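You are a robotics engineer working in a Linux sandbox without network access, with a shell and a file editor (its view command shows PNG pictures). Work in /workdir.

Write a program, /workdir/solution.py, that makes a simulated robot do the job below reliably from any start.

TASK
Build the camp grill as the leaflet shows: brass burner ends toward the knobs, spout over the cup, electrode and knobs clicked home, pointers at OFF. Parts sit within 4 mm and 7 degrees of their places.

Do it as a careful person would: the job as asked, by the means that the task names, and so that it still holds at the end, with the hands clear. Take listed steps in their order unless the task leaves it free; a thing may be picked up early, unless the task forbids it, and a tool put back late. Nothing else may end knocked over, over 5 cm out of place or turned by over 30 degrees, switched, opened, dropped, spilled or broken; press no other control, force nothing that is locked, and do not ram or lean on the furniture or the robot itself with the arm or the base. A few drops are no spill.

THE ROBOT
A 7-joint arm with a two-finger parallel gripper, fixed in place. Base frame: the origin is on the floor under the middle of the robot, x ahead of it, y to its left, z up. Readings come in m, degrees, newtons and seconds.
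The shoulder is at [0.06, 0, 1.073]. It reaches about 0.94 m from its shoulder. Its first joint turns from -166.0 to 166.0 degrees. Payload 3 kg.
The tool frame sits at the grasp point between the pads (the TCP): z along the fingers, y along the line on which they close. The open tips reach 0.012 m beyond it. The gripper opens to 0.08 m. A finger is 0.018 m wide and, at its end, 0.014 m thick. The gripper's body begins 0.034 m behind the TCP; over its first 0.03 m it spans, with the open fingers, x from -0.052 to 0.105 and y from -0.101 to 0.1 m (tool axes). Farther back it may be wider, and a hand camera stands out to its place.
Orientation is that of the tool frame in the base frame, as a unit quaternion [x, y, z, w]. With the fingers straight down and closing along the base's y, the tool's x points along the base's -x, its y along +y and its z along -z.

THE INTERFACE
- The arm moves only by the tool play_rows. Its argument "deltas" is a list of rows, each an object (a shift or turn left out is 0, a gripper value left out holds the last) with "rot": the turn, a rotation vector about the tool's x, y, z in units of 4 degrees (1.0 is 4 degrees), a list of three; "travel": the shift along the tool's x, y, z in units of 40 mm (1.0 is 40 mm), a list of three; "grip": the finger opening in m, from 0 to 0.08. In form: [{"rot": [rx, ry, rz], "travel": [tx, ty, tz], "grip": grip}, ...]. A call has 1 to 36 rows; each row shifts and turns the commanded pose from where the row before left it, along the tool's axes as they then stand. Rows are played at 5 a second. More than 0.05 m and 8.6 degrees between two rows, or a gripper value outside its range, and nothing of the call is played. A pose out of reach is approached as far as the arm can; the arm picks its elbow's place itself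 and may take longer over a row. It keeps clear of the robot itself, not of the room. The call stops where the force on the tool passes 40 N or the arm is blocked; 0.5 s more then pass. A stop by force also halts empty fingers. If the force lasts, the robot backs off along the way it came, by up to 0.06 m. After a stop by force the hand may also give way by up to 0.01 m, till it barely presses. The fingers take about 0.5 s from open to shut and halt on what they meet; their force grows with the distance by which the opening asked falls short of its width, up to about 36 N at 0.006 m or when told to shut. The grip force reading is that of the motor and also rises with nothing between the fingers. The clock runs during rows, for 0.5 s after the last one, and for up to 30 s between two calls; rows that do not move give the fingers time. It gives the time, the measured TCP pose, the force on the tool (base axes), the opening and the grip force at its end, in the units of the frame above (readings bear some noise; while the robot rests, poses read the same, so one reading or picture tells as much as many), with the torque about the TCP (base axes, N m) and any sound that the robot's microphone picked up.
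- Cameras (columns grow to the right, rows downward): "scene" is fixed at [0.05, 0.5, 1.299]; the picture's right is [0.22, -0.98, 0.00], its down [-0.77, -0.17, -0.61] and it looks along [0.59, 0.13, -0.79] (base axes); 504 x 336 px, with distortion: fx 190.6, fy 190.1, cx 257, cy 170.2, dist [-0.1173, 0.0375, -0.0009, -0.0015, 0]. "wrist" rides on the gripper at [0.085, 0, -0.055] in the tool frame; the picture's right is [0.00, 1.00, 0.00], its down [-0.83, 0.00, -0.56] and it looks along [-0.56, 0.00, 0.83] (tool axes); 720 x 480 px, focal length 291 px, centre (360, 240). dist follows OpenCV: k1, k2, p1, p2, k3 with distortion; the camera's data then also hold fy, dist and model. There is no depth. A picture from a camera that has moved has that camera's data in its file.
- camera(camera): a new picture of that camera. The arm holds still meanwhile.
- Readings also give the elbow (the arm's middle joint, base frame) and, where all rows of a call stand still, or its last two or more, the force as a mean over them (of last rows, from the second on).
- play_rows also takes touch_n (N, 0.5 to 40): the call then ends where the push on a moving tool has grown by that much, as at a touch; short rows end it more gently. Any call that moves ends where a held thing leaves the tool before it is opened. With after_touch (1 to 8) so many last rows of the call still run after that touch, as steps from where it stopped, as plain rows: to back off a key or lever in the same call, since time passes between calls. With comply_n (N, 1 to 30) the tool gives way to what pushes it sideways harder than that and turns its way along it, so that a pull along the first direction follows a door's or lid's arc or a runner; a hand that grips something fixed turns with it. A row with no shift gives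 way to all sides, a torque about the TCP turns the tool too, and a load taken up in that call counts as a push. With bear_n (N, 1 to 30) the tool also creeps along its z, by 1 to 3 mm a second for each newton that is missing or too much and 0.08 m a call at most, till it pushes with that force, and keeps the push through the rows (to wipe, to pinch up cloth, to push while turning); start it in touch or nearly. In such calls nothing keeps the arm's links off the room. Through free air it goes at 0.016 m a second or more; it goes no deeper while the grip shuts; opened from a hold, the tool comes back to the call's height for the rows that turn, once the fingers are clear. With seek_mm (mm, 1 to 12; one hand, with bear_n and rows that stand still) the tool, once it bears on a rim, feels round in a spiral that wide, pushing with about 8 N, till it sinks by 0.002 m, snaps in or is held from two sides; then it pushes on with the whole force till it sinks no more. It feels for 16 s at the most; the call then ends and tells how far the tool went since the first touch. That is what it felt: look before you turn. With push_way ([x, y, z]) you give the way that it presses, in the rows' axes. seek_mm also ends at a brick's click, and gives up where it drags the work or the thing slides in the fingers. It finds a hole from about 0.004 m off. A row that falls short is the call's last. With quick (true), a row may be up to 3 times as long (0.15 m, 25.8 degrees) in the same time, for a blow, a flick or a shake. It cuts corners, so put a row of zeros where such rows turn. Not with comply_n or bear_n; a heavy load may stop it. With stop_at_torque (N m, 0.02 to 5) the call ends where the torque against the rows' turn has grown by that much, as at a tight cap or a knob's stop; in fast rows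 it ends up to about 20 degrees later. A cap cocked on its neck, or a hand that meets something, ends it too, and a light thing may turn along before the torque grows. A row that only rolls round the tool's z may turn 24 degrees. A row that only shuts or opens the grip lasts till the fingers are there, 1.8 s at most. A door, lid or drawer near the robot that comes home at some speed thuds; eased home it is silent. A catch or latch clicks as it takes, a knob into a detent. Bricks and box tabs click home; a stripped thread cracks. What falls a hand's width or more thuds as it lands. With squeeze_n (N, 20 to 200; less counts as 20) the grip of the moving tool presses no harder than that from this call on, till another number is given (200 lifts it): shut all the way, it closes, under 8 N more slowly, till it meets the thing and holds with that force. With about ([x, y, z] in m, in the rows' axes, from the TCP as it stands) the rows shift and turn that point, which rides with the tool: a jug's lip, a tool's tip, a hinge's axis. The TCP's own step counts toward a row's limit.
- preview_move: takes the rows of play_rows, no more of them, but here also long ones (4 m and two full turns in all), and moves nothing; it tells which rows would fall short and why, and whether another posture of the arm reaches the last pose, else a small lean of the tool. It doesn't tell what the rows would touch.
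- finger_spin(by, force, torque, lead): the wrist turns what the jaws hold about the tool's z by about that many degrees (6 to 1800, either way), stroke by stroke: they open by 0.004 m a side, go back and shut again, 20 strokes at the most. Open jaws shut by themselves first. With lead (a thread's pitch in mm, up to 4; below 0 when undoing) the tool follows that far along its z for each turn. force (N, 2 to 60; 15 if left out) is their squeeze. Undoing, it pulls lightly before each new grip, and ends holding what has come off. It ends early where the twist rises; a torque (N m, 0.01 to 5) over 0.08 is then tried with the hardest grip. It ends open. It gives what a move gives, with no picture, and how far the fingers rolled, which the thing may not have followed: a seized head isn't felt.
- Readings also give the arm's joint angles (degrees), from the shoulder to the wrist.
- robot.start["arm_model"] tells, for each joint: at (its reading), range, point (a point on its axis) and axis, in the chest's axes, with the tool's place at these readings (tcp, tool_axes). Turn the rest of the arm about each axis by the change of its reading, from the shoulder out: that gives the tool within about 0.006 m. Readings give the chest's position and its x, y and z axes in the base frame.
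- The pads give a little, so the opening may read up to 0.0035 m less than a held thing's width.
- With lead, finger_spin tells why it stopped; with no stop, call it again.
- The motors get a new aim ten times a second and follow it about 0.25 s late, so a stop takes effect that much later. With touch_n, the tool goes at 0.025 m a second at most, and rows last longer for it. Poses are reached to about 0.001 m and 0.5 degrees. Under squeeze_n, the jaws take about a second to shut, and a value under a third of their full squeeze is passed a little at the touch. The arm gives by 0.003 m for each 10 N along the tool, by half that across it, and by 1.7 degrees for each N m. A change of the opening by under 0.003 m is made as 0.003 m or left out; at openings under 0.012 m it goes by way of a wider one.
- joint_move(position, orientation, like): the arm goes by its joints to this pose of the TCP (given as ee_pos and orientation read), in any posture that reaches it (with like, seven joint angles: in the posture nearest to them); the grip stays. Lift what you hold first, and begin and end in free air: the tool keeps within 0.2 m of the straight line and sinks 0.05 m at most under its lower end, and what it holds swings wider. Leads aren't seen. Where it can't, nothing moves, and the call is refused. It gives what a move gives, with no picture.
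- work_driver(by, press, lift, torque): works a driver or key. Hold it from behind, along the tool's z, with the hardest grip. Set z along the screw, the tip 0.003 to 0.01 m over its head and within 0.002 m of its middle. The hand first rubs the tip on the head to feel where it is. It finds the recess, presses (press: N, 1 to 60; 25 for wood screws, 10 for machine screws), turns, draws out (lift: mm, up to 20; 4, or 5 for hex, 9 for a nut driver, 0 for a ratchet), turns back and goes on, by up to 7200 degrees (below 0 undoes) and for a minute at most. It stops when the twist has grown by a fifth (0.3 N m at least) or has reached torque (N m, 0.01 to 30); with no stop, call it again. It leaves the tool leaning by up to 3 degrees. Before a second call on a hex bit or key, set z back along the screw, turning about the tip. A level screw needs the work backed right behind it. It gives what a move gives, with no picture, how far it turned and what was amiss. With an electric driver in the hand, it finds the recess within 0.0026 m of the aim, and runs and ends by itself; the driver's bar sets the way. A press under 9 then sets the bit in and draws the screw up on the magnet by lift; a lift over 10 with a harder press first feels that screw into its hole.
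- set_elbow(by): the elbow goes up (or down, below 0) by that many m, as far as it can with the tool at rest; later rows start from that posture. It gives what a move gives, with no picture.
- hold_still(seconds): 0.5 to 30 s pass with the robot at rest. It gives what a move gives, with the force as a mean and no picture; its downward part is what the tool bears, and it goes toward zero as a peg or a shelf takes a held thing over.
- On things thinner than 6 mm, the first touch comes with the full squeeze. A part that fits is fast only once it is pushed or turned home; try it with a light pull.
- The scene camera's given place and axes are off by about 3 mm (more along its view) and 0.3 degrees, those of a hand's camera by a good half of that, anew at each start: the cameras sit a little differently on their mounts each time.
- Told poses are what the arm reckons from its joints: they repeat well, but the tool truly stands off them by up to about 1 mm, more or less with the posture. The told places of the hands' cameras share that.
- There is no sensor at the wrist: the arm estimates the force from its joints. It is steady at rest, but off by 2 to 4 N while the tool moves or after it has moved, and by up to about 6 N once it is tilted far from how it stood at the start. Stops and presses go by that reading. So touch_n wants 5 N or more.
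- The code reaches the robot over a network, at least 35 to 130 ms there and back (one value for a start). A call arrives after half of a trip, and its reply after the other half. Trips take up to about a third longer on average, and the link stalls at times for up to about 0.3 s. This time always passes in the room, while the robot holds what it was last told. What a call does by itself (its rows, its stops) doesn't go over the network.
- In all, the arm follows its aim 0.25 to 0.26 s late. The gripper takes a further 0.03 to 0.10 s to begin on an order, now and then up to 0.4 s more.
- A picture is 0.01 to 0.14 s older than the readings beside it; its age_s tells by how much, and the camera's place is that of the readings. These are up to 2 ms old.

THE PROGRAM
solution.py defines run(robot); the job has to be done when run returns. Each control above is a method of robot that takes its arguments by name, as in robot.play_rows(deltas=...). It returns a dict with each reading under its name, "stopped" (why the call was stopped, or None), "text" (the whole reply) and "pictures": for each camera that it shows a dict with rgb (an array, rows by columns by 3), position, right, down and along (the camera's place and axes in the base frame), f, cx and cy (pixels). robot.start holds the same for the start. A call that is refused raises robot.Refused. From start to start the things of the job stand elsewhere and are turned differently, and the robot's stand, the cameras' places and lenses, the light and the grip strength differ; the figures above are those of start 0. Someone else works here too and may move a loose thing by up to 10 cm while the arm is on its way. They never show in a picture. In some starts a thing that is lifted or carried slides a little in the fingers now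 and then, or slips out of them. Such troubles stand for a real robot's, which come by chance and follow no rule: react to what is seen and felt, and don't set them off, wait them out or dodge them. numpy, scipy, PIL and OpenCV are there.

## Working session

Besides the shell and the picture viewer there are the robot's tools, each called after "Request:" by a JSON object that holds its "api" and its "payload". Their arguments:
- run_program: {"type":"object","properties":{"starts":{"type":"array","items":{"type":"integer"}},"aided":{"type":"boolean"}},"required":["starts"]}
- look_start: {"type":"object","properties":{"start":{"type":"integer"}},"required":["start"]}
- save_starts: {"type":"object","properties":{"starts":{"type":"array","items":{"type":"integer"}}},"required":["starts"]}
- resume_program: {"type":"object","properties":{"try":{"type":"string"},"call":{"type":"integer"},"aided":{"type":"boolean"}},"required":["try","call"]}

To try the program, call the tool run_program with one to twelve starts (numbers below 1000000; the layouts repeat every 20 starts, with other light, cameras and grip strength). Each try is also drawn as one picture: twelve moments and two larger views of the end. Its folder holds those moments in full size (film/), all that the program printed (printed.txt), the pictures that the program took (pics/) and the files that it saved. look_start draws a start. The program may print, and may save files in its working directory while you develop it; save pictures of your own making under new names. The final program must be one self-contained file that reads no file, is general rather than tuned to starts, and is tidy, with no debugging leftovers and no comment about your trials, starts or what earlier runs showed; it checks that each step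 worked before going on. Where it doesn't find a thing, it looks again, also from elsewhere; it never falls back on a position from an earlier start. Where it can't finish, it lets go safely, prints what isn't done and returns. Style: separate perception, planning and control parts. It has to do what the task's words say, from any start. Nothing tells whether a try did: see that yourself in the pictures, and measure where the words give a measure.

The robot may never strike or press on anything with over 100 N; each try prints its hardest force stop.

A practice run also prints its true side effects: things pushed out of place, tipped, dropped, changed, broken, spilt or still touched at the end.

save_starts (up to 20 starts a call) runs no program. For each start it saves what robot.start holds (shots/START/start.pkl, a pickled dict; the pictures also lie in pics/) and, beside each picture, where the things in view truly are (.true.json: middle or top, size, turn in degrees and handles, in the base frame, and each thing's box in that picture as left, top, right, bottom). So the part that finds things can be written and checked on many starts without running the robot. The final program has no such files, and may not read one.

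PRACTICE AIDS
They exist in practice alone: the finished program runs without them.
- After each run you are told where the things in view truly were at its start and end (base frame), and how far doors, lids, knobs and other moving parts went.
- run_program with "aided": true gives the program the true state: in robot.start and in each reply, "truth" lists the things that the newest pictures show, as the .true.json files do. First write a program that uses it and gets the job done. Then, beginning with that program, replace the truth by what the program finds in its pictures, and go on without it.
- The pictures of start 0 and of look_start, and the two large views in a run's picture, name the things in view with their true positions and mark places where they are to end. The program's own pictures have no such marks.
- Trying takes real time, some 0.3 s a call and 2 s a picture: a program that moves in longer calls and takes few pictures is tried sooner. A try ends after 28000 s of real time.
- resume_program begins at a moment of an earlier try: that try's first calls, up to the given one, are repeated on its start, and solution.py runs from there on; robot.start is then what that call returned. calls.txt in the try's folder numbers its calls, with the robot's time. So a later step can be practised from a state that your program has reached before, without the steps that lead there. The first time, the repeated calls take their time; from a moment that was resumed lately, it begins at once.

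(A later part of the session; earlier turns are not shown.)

Request:
{"api": "run_program", "payload": {"starts": [0,3,5,9,11,16], "aided": true}}

```text
start 0: the program ran to its end; ended at 466 s after 192 calls; force stops 0; side effects: cg plate on the floor; picture: runs/034_start0/film.png
truly, at the start (base frame, m): camp grill firebox middle [0.476, 0.411, 0.781], turned -140.0 degrees; burner tube middle [0.621, 0.098, 0.752], turned -45.0 degrees; flame shield middle [0.7, 0.177, 0.753], turned -45.0 degrees; burner tube middle [0.657, 0.134, 0.752], turned -45.0 degrees; flame shield middle [0.75, 0.226, 0.753], turned -45.0 degrees; long wind guard middle [0.359, 0.747, 0.778], turned -45.0 degrees; short wind guard middle [0.8, 0.305, 0.778], turned -45.0 degrees; short wind guard middle [0.803, 0.251, 0.778], turned -45.0 degrees; small grease cup middle [0.224, 0.49, 0.762], turned -45.0 degrees; small cooking plate middle [0.266, 0.655, 0.759], turned -45.0 degrees; camp grill knob middle [0.092, 0.622, 0.758], turned -45.0 degrees; camp grill knob middle [0.137, 0.577, 0.758], turned -45.0 degrees; white spark electrode middle [0.16, 0.538, 0.75], turned 22.0 degrees
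truly, at the end (base frame, m): camp grill firebox middle [0.476, 0.411, 0.781], turned -140.0 degrees; burner tube middle [0.621, 0.098, 0.752], turned -45.0 degrees; flame shield middle [0.7, 0.177, 0.753], turned -45.0 degrees; burner tube middle [0.657, 0.134, 0.752], turned -45.0 degrees; flame shield middle [0.75, 0.226, 0.753], turned -45.0 degrees; long wind guard middle [0.358, 0.747, 0.778], turned -45.0 degrees; short wind guard middle [0.8, 0.305, 0.778], turned -45.0 degrees; short wind guard middle [0.803, 0.251, 0.778], turned -45.0 degrees; small grease cup middle [0.225, 0.49, 0.762], turned -41.0 degrees; small cooking plate middle [0.11, 0.479, 0.015], turned 79.0 degrees; camp grill knob middle [0.09, 0.621, 0.758], turned -45.0 degrees; camp grill knob middle [0.137, 0.577, 0.758], turned -45.0 degrees; white spark electrode middle [0.159, 0.538, 0.751], turned -159.0 degrees; camp grill leaflet middle [0.672, 0.665, 0.873], turned -39.0 degrees; camp grill plate tray middle [0.258, 0.647, 0.751], turned -45.0 degrees; burner tray middle [0.714, 0.191, 0.751], turned -45.0 degrees
DROP cooking plate | no cooking plate was found | WRITTEN OFF cooking plate | grill is built

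start 3: the program ran to its end; ended at 425 s after 194 calls; force stops 0; side effects: none; picture: runs/034_start3/film.png
truly, at the start (base frame, m): camp grill firebox middle [0.456, 0.449, 0.781], turned 139.0 degrees; burner tube middle [0.586, 0.133, 0.752], turned -45.0 degrees; flame shield middle [0.665, 0.212, 0.753], turned -45.0 degrees; burner tube middle [0.622, 0.169, 0.752], turned -45.0 degrees; flame shield middle [0.714, 0.261, 0.753], turned -45.0 degrees; long wind guard middle [0.323, 0.783, 0.778], turned -45.0 degrees; short wind guard middle [0.765, 0.341, 0.778], turned -45.0 degrees; short wind guard middle [0.767, 0.286, 0.778], turned -45.0 degrees; small grease cup middle [0.189, 0.525, 0.762], turned -45.0 degrees; small cooking plate middle [0.231, 0.69, 0.759], turned -45.0 degrees; camp grill knob middle [0.057, 0.658, 0.758], turned -45.0 degrees; camp grill knob middle [0.102, 0.612, 0.758], turned -45.0 degrees; white spark electrode middle [0.141, 0.573, 0.768], turned -45.0 degrees; camp grill plate tray middle [0.223, 0.682, 0.751], turned -45.0 degrees
truly, at the end (base frame, m): camp grill firebox middle [0.456, 0.449, 0.781], turned 139.0 degrees; burner tube middle [0.586, 0.133, 0.752], turned -45.0 degrees; flame shield middle [0.665, 0.212, 0.753], turned -45.0 degrees; burner tube middle [0.622, 0.169, 0.752], turned -45.0 degrees; flame shield middle [0.714, 0.261, 0.753], turned -45.0 degrees; long wind guard middle [0.323, 0.783, 0.778], turned -45.0 degrees; short wind guard middle [0.765, 0.341, 0.778], turned -45.0 degrees; short wind guard middle [0.767, 0.286, 0.778], turned -45.0 degrees; small grease cup middle [0.185, 0.523, 0.762], turned -51.0 degrees; small cooking plate middle [0.47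, 0.424, 0.829], turned 138.0 degrees; camp grill knob middle [0.057, 0.658, 0.758], turned -45.0 degrees; camp grill knob middle [0.102, 0.612, 0.758], turned -45.0 degrees; camp grill leaflet middle [0.744, 0.607, 0.873], turned -37.0 degrees; burner tray middle [0.679, 0.226, 0.751], turned -45.0 degrees; camp grill plate tray middle [0.223, 0.682, 0.751], turned -45.0 degrees
a part slipped from fingers | DROP cooking plate | grill is built

start 5: the program ran to its end; ended at 744 s after 298 calls; force stops 0; side effects: cg plate is still touched; picture: runs/034_start5/film.png
truly, at the start (base frame, m): camp grill firebox middle [0.421, 0.35, 0.781], turned -45.0 degrees; burner tube middle [0.55, 0.027, 0.752], turned -45.0 degrees; flame shield middle [0.629, 0.106, 0.753], turned -45.0 degrees; burner tube middle [0.586, 0.063, 0.752], turned -45.0 degrees; flame shield middle [0.679, 0.156, 0.753], turned -45.0 degrees; long wind guard middle [0.288, 0.677, 0.778], turned -45.0 degrees; short wind guard middle [0.73, 0.235, 0.778], turned -45.0 degrees; short wind guard middle [0.732, 0.18, 0.778], turned -45.0 degrees; small grease cup middle [0.153, 0.419, 0.762], turned -45.0 degrees; small cooking plate middle [0.195, 0.584, 0.759], turned -45.0 degrees; camp grill knob middle [0.021, 0.552, 0.758], turned -45.0 degrees; camp grill knob middle [0.066, 0.506, 0.758], turned -45.0 degrees; white spark electrode middle [0.117, 0.486, 0.751], turned 70.0 degrees
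truly, at the end (base frame, m): camp grill firebox middle [0.421, 0.35, 0.781], turned -45.0 degrees; burner tube middle [0.55, 0.027, 0.752], turned -45.0 degrees; flame shield middle [0.629, 0.106, 0.753], turned -45.0 degrees; burner tube middle [0.586, 0.063, 0.752], turned -45.0 degrees; flame shield middle [0.679, 0.156, 0.753], turned -45.0 degrees; long wind guard middle [0.288, 0.677, 0.778], turned -45.0 degrees; short wind guard middle [0.73, 0.235, 0.778], turned -45.0 degrees; short wind guard middle [0.732, 0.18, 0.778], turned -45.0 degrees; small grease cup middle [0.153, 0.419, 0.762], turned -45.0 degrees; small cooking plate middle [0.273, 0.251, 0.769], turned -23.0 degrees; camp grill knob middle [0.021, 0.551, 0.758], turned -45.0 degrees; camp grill knob middle [0.066, 0.506, 0.758], turned -45.0 degrees; white spark electrode middle [0.117, 0.486, 0.751], turned 70.0 degrees; camp grill leaflet middle [0.642, 0.58, 0.873], turned -59.0 degrees; burner tray middle [0.643, 0.12, 0.751], turned -45.0 degrees; camp grill plate tray middle [0.187, 0.576, 0.751], turned -45.0 degrees
DROP cooking plate | a part slipped from fingers | no cooking plate was found | WRITTEN OFF cooking plate | grill is built

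start 9: the program ran to its end; ended at 1350 s after 496 calls; force stops 0; side effects: none; picture: runs/034_start9/film.png
truly, at the start (base frame, m): camp grill firebox middle [0.391, 0.31, 0.781], turned 47.0 degrees; burner tube middle [0.55, 0.027, 0.752], turned -45.0 degrees; flame shield middle [0.629, 0.106, 0.753], turned -45.0 degrees; burner tube middle [0.586, 0.063, 0.752], turned -45.0 degrees; flame shield middle [0.679, 0.156, 0.753], turned -45.0 degrees; long wind guard middle [0.288, 0.677, 0.778], turned -44.0 degrees; short wind guard middle [0.73, 0.235, 0.778], turned -45.0 degrees; short wind guard middle [0.732, 0.18, 0.778], turned -45.0 degrees; small grease cup middle [0.159, 0.417, 0.762], turned -44.0 degrees; small cooking plate middle [0.145, 0.632, 0.76], turned 146.0 degrees; camp grill knob middle [0.024, 0.546, 0.758], turned -44.0 degrees; camp grill knob middle [0.07, 0.502, 0.758], turned -44.0 degrees; white spark electrode middle [0.095, 0.463, 0.75], turned 15.0 degrees; camp grill plate tray middle [0.19, 0.574, 0.751], turned -44.0 degrees
truly, at the end (base frame, m): camp grill firebox middle [0.391, 0.31, 0.781], turned 47.0 degrees; burner tube middle [0.55, 0.027, 0.752], turned -45.0 degrees; flame shield middle [0.629, 0.106, 0.753], turned -45.0 degrees; burner tube middle [0.586, 0.063, 0.752], turned -45.0 degrees; flame shield middle [0.679, 0.156, 0.753], turned -45.0 degrees; long wind guard middle [0.288, 0.677, 0.778], turned -44.0 degrees; short wind guard middle [0.73, 0.235, 0.778], turned -45.0 degrees; short wind guard middle [0.732, 0.18, 0.778], turned -45.0 degrees; small grease cup middle [0.159, 0.417, 0.762], turned -44.0 degrees; small cooking plate middle [0.328, 0.331,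 0.827], turned 45.0 degrees; camp grill knob middle [0.024, 0.546, 0.758], turned -44.0 degrees; camp grill knob middle [0.07, 0.502, 0.758], turned -44.0 degrees; white spark electrode middle [0.095, 0.463, 0.75], turned 15.0 degrees; camp grill leaflet middle [0.647, 0.57, 0.873], turned -48.0 degrees; burner tray middle [0.643, 0.12, 0.751], turned -45.0 degrees; camp grill plate tray middle [0.19, 0.574, 0.751], turned -44.0 degrees
DROP cooking plate | cooking plate did not slide free | cooking plate did not slide free | cooking plate did not slide free | cooking plate did not slide free | cooking plate did not slide free | WRITTEN OFF cooking plate | grill is built

start 11: the program ran to its end; ended at 1047 s after 415 calls; force stops 0; side effects: cg plate is still touched; picture: runs/034_start11/film.png
truly, at the start (base frame, m): camp grill firebox middle [0.405, 0.276, 0.781], turned -45.0 degrees; burner tube middle [0.55, -0.044, 0.752], turned -45.0 degrees; flame shield middle [0.629, 0.035, 0.753], turned -45.0 degrees; burner tube middle [0.586, -0.008, 0.752], turned -45.0 degrees; flame shield middle [0.679, 0.085, 0.753], turned -45.0 degrees; long wind guard middle [0.288, 0.606, 0.778], turned -45.0 degrees; short wind guard middle [0.73, 0.164, 0.778], turned -45.0 degrees; short wind guard middle [0.732, 0.11, 0.778], turned -45.0 degrees; small grease cup middle [0.153, 0.349, 0.762], turned -45.0 degrees; small cooking plate middle [0.195, 0.513, 0.759], turned -45.0 degrees; camp grill knob middle [0.021, 0.481, 0.758], turned -45.0 degrees; camp grill knob middle [0.066, 0.436, 0.758], turned -45.0 degrees; white spark electrode middle [0.105, 0.419, 0.75], turned -34.0 degrees; burner tray middle [0.643, 0.049, 0.751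], turned -45.0 degrees
truly, at the end (base frame, m): camp grill firebox middle [0.405, 0.276, 0.781], turned -45.0 degrees; burner tube middle [0.55, -0.044, 0.752], turned -45.0 degrees; flame shield middle [0.629, 0.035, 0.753], turned -45.0 degrees; burner tube middle [0.586, -0.008, 0.752], turned -45.0 degrees; flame shield middle [0.679, 0.085, 0.753], turned -45.0 degrees; long wind guard middle [0.282, 0.611, 0.778], turned -49.0 degrees; short wind guard middle [0.73, 0.164, 0.778], turned -45.0 degrees; short wind guard middle [0.732, 0.11, 0.778], turned -45.0 degrees; small grease cup middle [0.132, 0.362, 0.762], turned -48.0 degrees; small cooking plate middle [0.237, 0.131, 0.755], turned -47.0 degrees; camp grill knob middle [0.008, 0.5, 0.758], turned -48.0 degrees; camp grill knob middle [0.05, 0.454, 0.758], turned -49.0 degrees; white spark electrode middle [0.076, 0.448, 0.751], turned 145.0 degrees; camp grill leaflet middle [0.682, 0.436, 0.873], turned -51.0 degrees; burner tray middle [0.643, 0.049, 0.751], turned -45.0 degrees; camp grill plate tray middle [0.175, 0.517, 0.751], turned -49.0 degrees
DROP cooking plate | a part slipped from fingers | a part slipped from fingers | a part slipped from fingers | no cooking plate was found | WRITTEN OFF cooking plate | grill is built

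start 16: the program ran to its end; ended at 342 s after 159 calls; force stops 0; side effects: none; picture: runs/034_start16/film.png
truly, at the start (base frame, m): camp grill firebox middle [0.34, 0.337, 0.781], turned -46.0 degrees; burner tube middle [0.479, 0.027, 0.752], turned -45.0 degrees; flame shield middle [0.559, 0.106, 0.753], turned -45.0 degrees; burner tube middle [0.515, 0.063, 0.752], turned -45.0 degrees; flame shield middle [0.608, 0.155, 0.753], turned -45.0 degrees; long wind guard middle [0.217, 0.677, 0.778], turned -45.0 degrees; short wind guard middle [0.659, 0.235, 0.778], turned -45.0 degrees; short wind guard middle [0.661, 0.18, 0.778], turned -45.0 degrees; small grease cup middle [0.083, 0.419, 0.762], turned -45.0 degrees; small cooking plate middle [0.125, 0.584, 0.759], turned -45.0 degrees; camp grill knob middle [-0.049, 0.552, 0.758], turned -45.0 degrees; camp grill knob middle [-0.004, 0.506, 0.758], turned -45.0 degrees; white spark electrode middle [0.052, 0.488, 0.75], turned -5.0 degrees; burner tray middle [0.573, 0.12, 0.751], turned -45.0 degrees; camp grill leaflet middle [0.631, 0.511, 0.873], turned -47.0 degrees
truly, at the end (base frame, m): camp grill firebox middle [0.34, 0.337, 0.781], turned -46.0 degrees; burner tube middle [0.479, 0.027, 0.752], turned -45.0 degrees; flame shield middle [0.559, 0.106, 0.753], turned -45.0 degrees; burner tube middle [0.515, 0.063, 0.752], turned -45.0 degrees; flame shield middle [0.608, 0.155, 0.753], turned -45.0 degrees; long wind guard middle [0.217, 0.676, 0.778], turned -45.0 degrees; short wind guard middle [0.659, 0.235, 0.778], turned -45.0 degrees; short wind guard middle [0.661, 0.18, 0.778], turned -45.0 degrees; small grease cup middle [0.078, 0.414,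 0.762], turned -44.0 degrees; small cooking plate middle [0.328, 0.363, 0.829], turned -46.0 degrees; camp grill knob middle [-0.06, 0.547, 0.758], turned -39.0 degrees; camp grill knob middle [-0.005, 0.506, 0.758], turned -45.0 degrees; white spark electrode middle [0.051, 0.487, 0.751], turned -5.0 degrees; camp grill leaflet middle [0.631, 0.511, 0.873], turned -47.0 degrees; burner tray middle [0.573, 0.12, 0.751], turned -45.0 degrees; camp grill plate tray middle [0.116, 0.576, 0.751], turned -45.0 degrees
DROP cooking plate | grill is built
```

```bash
cd /workdir; ls runs | tail -8; wc -l src/*; cat src/80_hands.py
```

```text
032_start1
033_start17
034_start0
034_start11
034_start16
034_start3
034_start5
034_start9
    17 src/00_head.py
   222 src/10_geometry.py
   244 src/20_models.py
   180 src/25_kinds.py
    67 src/27_relief.py
   228 src/30_fit.py
   234 src/35_search.py
   247 src/40_world.py
    72 src/50_kinematics.py
   444 src/60_planner.py
    96 src/70_arm.py
   197 src/75_scout.py
   200 src/80_hands.py
   117 src/90_job.py
  2565 total
# ----------------------------------------------------------------------------
# Control: taking, sliding and putting
# ----------------------------------------------------------------------------

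GIVE = 0.3      # how far the arm gives along the tool, in mm for each N


class Handler:
    """Takes parts and puts them down."""

    def __init__(self, scout):
        self.scout = scout
        self.arm, self.world, self.planner = scout.arm, scout.world, scout.planner

    def sink(self, goal, heights, touch=7, way=UP):
        """Comes down in stages, each of which takes out the error left; tells how far short a touch stopped it."""
        for height in heights:
            left = (self.arm.pose - goal)[:3, 3] @ way - height
            if left > -2 and not self.arm.move(shift(*height * way) @ goal, np.clip(left / 6, 1.2, 5), touch_n=touch):
                break
        return (self.arm.pose - goal)[:3, 3] @ way

    def rise(self, goal, way=UP):
        """Eases off along way, and goes on to the goal."""
        clear = shift(*15 * way) @ self.arm.pose
        self.arm.play(self.arm.rows([clear], 4) + self.arm.rows([goal], 12, clear))

    def withdraw(self, opening):
        """Lets go with the fingers at this opening, and opens them fully once they are clear."""
        self.arm.set_fingers(opening)
        self.rise(self.planner.standoff(self.arm.pose, 60), way_out(self.arm.pose))
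        self.arm.set_fingers(80)

    def tool_for(self, pose):
        return pose @ inverse(self.scout.hold)

    def guide(self, poses, step, touch):
        """Takes the held part through the poses."""
        self.arm.play(self.arm.rows([self.tool_for(pose) for pose in poses], step), touch_n=touch)

    def tilt_over(self, pose):
        return tilt_of(inverse(pose) @ self.arm.pose @ self.scout.hold)

    def swing(self, pose, share):
        """Tips the held plate about its far pins to this share of the grip's tilt; other parts stay as they are."""
        tilt = self.scout.grip.tilt
        if tilt:
            shares = np.linspace(min(self.tilt_over(pose) / abs(tilt), 1), share, 9)
            self.guide([raised(pose @ tipped(share * tilt), 1.5 + 2 * share) for share in shares], 15, 14)

    def aim_at(self, thing, planning):
        """Looks at the thing from ever closer; ends just above it, with the plan for it."""
        views, plan = [], None
        for distance, aside in ((100, thing.kind.aside), (35, 0), (35, 0), (35, 0)):
            plan = planning(thing) or plan
            if plan is None:
                raise Amiss(thing, "can't be gripped where it lies")
            pose = self.planner.standoff(thing.pose @ plan.grip.tool, distance, aside)
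            if len(views) > 1 and max(gap(self.arm.pose, pose)) < 8:
                break
            self.scout.travel(pose)
            if len(views) < 3:
                views.append(self.scout.look())
                self.scout.confirm(thing, views)
        return plan

    def slide(self, thing, plan):
        """Draws the thing along the plan's way with the fingertips resting on it."""
        arm, press = self.arm, thing.pose @ plan.grip.tool
        arm.set_fingers(plan.opening)
        if abs(self.sink(press, (12, 4, -5), 5)) < 3.5:
            offset = arm.pose[2, 3] - press[2, 3]
            way = [raised(thing.pose @ step @ plan.grip.tool, offset) for step in plan.way[1:]]
            arm.play(arm.rows(way, 6), bear_n=6, push_way=(-press[2, :3]).tolist())
            thing.pose = raised(arm.pose, -offset) @ inverse(plan.grip.tool)
        self.withdraw(plan.opening)

    def close_on(self, thing, plan):
        """Brings the fingers round the thing and shuts them."""
        arm, goal = self.arm, thing.pose @ plan.grip.tool
        way = way_out(goal)
        arm.set_fingers(plan.opening)
        self.sink(goal, (14, 6), way=way)
        unloaded, heights = arm.force @ way, (-4,) if plan.grip.bottoms else (0, 0)
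        short = self.sink(goal, heights, 6, way)
        if short > 2:
            raise Trouble(f"the fingers met something beside the {thing.kind.name}")
        if arm.force @ way - unloaded > 2 or plan.grip.tilt:
            arm.move(shift(*(0.8 if arm.stopped else 0.8 + short - heights[-1]) * way) @ arm.pose)
        arm.set_fingers(0, squeeze_n=thing.kind.squeeze)
        arm.rest()
        if not -4 - plan.grip.doubt < arm.opening - plan.grip.result.width < 2.5 + plan.grip.doubt / 2:
            raise Trouble(f"the fingers missed the {thing.kind.name}")

    def take(self, thing, planning):
        """Picks the thing up as the planning says; tells where it is to go."""
        arm, scout = self.arm, self.scout
        for _ in range(3):
            plan = self.aim_at(thing, planning)
            if plan.way is None:
                break
            self.slide(thing, plan)
        else:
            raise Trouble(f"the {thing.kind.name} did not slide free")
        self.close_on(thing, plan)
        error = (inverse(arm.pose) @ thing.pose - inverse(plan.grip.tool))[:3, 3] * (1, 0, 1)
        scout.load, scout.grip = thing, plan.grip.result
        scout.hold = shift(*error) @ inverse(scout.grip.tool)
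        thing.pose = arm.pose @ scout.hold
        self.world.things.remove(thing)
        self.swing(thing.pose, 1)
        if not arm.play(arm.rows([thing.pose @ pose for pose in plan.swing], 20), touch_n=14):
            raise Trouble(f"the {thing.kind.name} met something on its way up")
        self.rise(raised(arm.pose, 30))
        scout.look()
        return plan.place

    def hover(self, place):
        """The tool pose that has the held part over the place, clear of the host and the parts in it."""
        host = self.world.base_of(place.host)
        top = max(apply(thing.pose, thing.kind.shape.hull)[:, 2].max() for thing in [host, *self.world.seated_in(host)])
        bottom = apply(place.pose, self.scout.load.kind.shape.hull)[:, 2].min()
        return raised(self.tool_for(place.pose @ tipped(self.scout.grip.tilt)), max(place.entry + 30, top + 15 - bottom))

    def put(self, place):
        """Brings the held part to the place and lets go of it there."""
        scout, kind, tilt = self.scout, self.scout.load.kind, self.scout.grip.tilt
        host, to_seat = self.world.base_of(place.host), place.seat is not None
        if len(place.swing):
            return self.lay_over(place)
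        for aside in (0, 0, 1.2, -1.2, 0):
            scout.travel(self.hover(place))
            if not scout.follow(host):
                continue
            scout.travel(self.hover(place))
            self.sink(self.tool_for(place.pose @ tipped(tilt)), (place.entry + 18, place.entry + 10))
            if tilt:
                return self.lay_plate(place.pose)
            self.world.refresh(host, [scout.look()])
            aim = place.pose @ shift(y=aside * bool(place.entry))
            self.guide([aim @ pose for pose in kind.way_in if to_seat], 1.5, 12)
            if self.lower(self.tool_for(aim), place.entry, kind.push * to_seat) and self.is_level(place):
                return self.release(self.arm.pose @ scout.hold)
            self.rise(raised(self.arm.pose, place.entry + 15))
        raise Trouble(f"the {kind.name} did not go in")

    def lay_over(self, place):
        """Sets a hanging part on its end and lays it down, while it pivots in the fingers."""
        first, *others = [place.pose @ pose for pose in place.swing]
        self.scout.travel(raised(first, 40))
        self.sink(first, (15, 0))
        self.arm.play(self.arm.rows(others, 10), touch_n=20)
        self.release(place.pose)

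    def lay_plate(self, pose):
        """Swings the plate down and lets go of it; if it then isn't home, it is taken anew from there."""
        self.swing(pose, 0)
        if self.tilt_over(pose) > 8:
            self.swing(pose, 1)
            self.rise(raised(self.arm.pose, 30))
            raise Trouble("the cooking plate met something on its way down")
        if not self.arm.stopped:
            self.sink(self.tool_for(pose), (-4,))
        self.release(pose)

    def lower(self, goal, entry, push):
        """Lowers the part into its guides, feeling round if it meets a rim; tells whether it is home."""
        arm, clicks = self.arm, self.arm.clicks
        if not entry:
            return self.sink(goal, (6, 2, -6), 5) < 10
        down = (-goal[2, :3]).tolist()
        if self.sink(goal, (entry + 5, entry + 1, 3, -5)) > max(entry - 3, 3.5):
            arm.play([{}] * 8, bear_n=push or 8, seek_mm=3, push_way=down)
        if push and arm.clicks == clicks:
            arm.play([{}] * 8, bear_n=push, push_way=down)
            arm.move(raised(arm.pose, GIVE * push))
        return -4 < arm.pose[2, 3] - goal[2, 3] < max(3, entry / 3) and (not push or arm.clicks > clicks)

    def is_level(self, place):
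        """Whether a held guard is down at both ends; on one channel's rim it pivots in the fingers and would fall."""
        if place.seat is None or not self.scout.load.kind.way_in:
            return True
        self.scout.look()
        return self.tilt_over(place.pose) < 4

    def put_back(self):
        """Sets the held part down where it came from."""
        pose, tilt = self.scout.load.pose, self.scout.grip.tilt
        self.scout.travel(raised(self.tool_for(pose @ tipped(tilt)), 35))
        if tilt:
            return self.lay_plate(pose)
        self.sink(self.tool_for(pose), (12, 4, -8))
        self.release(self.arm.pose @ self.scout.hold)

    def release(self, pose):
        """Lets go of the held part, which then should be at this pose."""
        thing, self.scout.load = self.scout.load, None
        thing.pose = pose
        self.world.things.append(thing)
        self.withdraw(max(self.scout.grip.width, self.arm.opening) + RELEASE_GAP + 1.5)
```

```bash
cd /workdir; cat src/90_job.py
```

```text
# ----------------------------------------------------------------------------
# The job
# ----------------------------------------------------------------------------

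MOST_MOVES, MOST_TROUBLES, MOST_WIDE_SEARCHES = 36, 14, 5


class Job:
    def __init__(self, robot):
        self.arm, self.world = Arm(robot), World()
        self.planner = Planner(self.arm.kinematics, self.world)
        self.scout = Scout(self.arm, self.world, self.planner)
        self.handler = Handler(self.scout)
        self.failures = (Trouble, robot.Refused)
        self.moves = 0

    def next_part(self, kind):
        """A loose part of the kind: one that lies in the grill's way, or else the easiest."""
        if not self.world.loose(kind):
            raise Trouble(f"no {kind.name} was found")
        on_grill = self.world.lying_on(self.world.one(FIREBOX))
        return min(self.world.loose(kind), key=lambda thing: (thing not in on_grill, cost_of(self.planner.seating(thing))))

    def advance(self, thing):
        """Takes a part to its seat or to a stopover, or clears the way to it."""
        hindrance = None
        if not is_roomy(self.planner.seating(thing)):
            self.scout.take_stock(self.scout.look_round(thing.middle, 160, (-45, 45)))
            if thing not in self.world.things:
                raise Amiss(thing)
            hindrance = self.planner.hindrance(thing)
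        if hindrance:
            self.move(hindrance, self.planner.setting_down)
        else:
            self.move(thing, self.planner.best_plan)

    def move(self, thing, planning):
        """Takes a part to where the planning says, and checks the outcome."""
        world = self.world
        self.moves += 1
        place = self.handler.take(thing, planning)
        self.handler.put(place)
        views = [self.scout.look()]
        world.refresh(world.base_of(place.host), views)
        if thing.kind.aside:
            self.scout.travel(self.planner.standoff(self.arm.pose, 30, thing.kind.aside))
            views.append(self.scout.look())
        thing.seat = place.seat
        world.filled.add((thing.kind, place.seat))
        if not world.as_noted(thing, views):
            raise Amiss(thing)
        if thing.kind is PLATE:
            self.inspect()
        print(f"{thing.kind.name} {'set down on the way' if thing.seat is None else 'in place'}")

    def empty_hand(self):
        if self.scout.load:
            self.handler.put_back()
        else:
            self.handler.withdraw(self.arm.opening + 4)

    def recover(self, trouble):
        """Empties the hand, gets clear and finds out anew how things stand."""
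        point = trouble.thing.middle if isinstance(trouble, Amiss) else np.array([*self.arm.pose[:2, 3], TABLE_TOP + 20])
        self.empty_hand()
        self.scout.track_down(point)

    def undone(self):
        return [kind for kind in ORDER if self.world.free_seats(kind)]

    def is_lost(self, kind):
        return not self.world.loose(kind) and self.scout.wide_searches >= MOST_WIDE_SEARCHES

    def inspect(self):
        """Looks the grill over from three sides; parts that don't sit right are loose again."""
        self.scout.take_stock(self.scout.look_round(self.world.one(FIREBOX).middle, 230, (-70, 70, 0)))

    def build(self):
        """Works through the leaflet's steps; tells whether all are done."""
        trouble = None
        for _ in range(MOST_TROUBLES):
            try:
                if not self.world.all(FIREBOX):
                    self.scout.get_bearings()
                elif trouble:
                    self.recover(trouble)
                while self.undone():
                    if self.moves == MOST_MOVES or self.is_lost(self.undone()[0]):
                        return False
                    self.advance(self.next_part(self.undone()[0]))
                self.inspect()
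                if self.undone():
                    raise Trouble(f"the {self.undone()[0].name} is out of place")
                return True
            except self.failures as error:
                print(error)
                trouble = error
                if isinstance(error, Dropped):
                    self.scout.load = None
        return False

    def give_up(self):
        """Sets down what is held and takes the hand away."""
        try:
            if self.world.all(FIREBOX):
                self.empty_hand()
        except self.failures as error:
            print(error)
        print("not done:", ", ".join(kind.name for kind in self.undone()) or "the last check")


def run(robot):
    job = Job(robot)
    if job.build():
        print("the grill is built")
    else:
        job.give_up()
```

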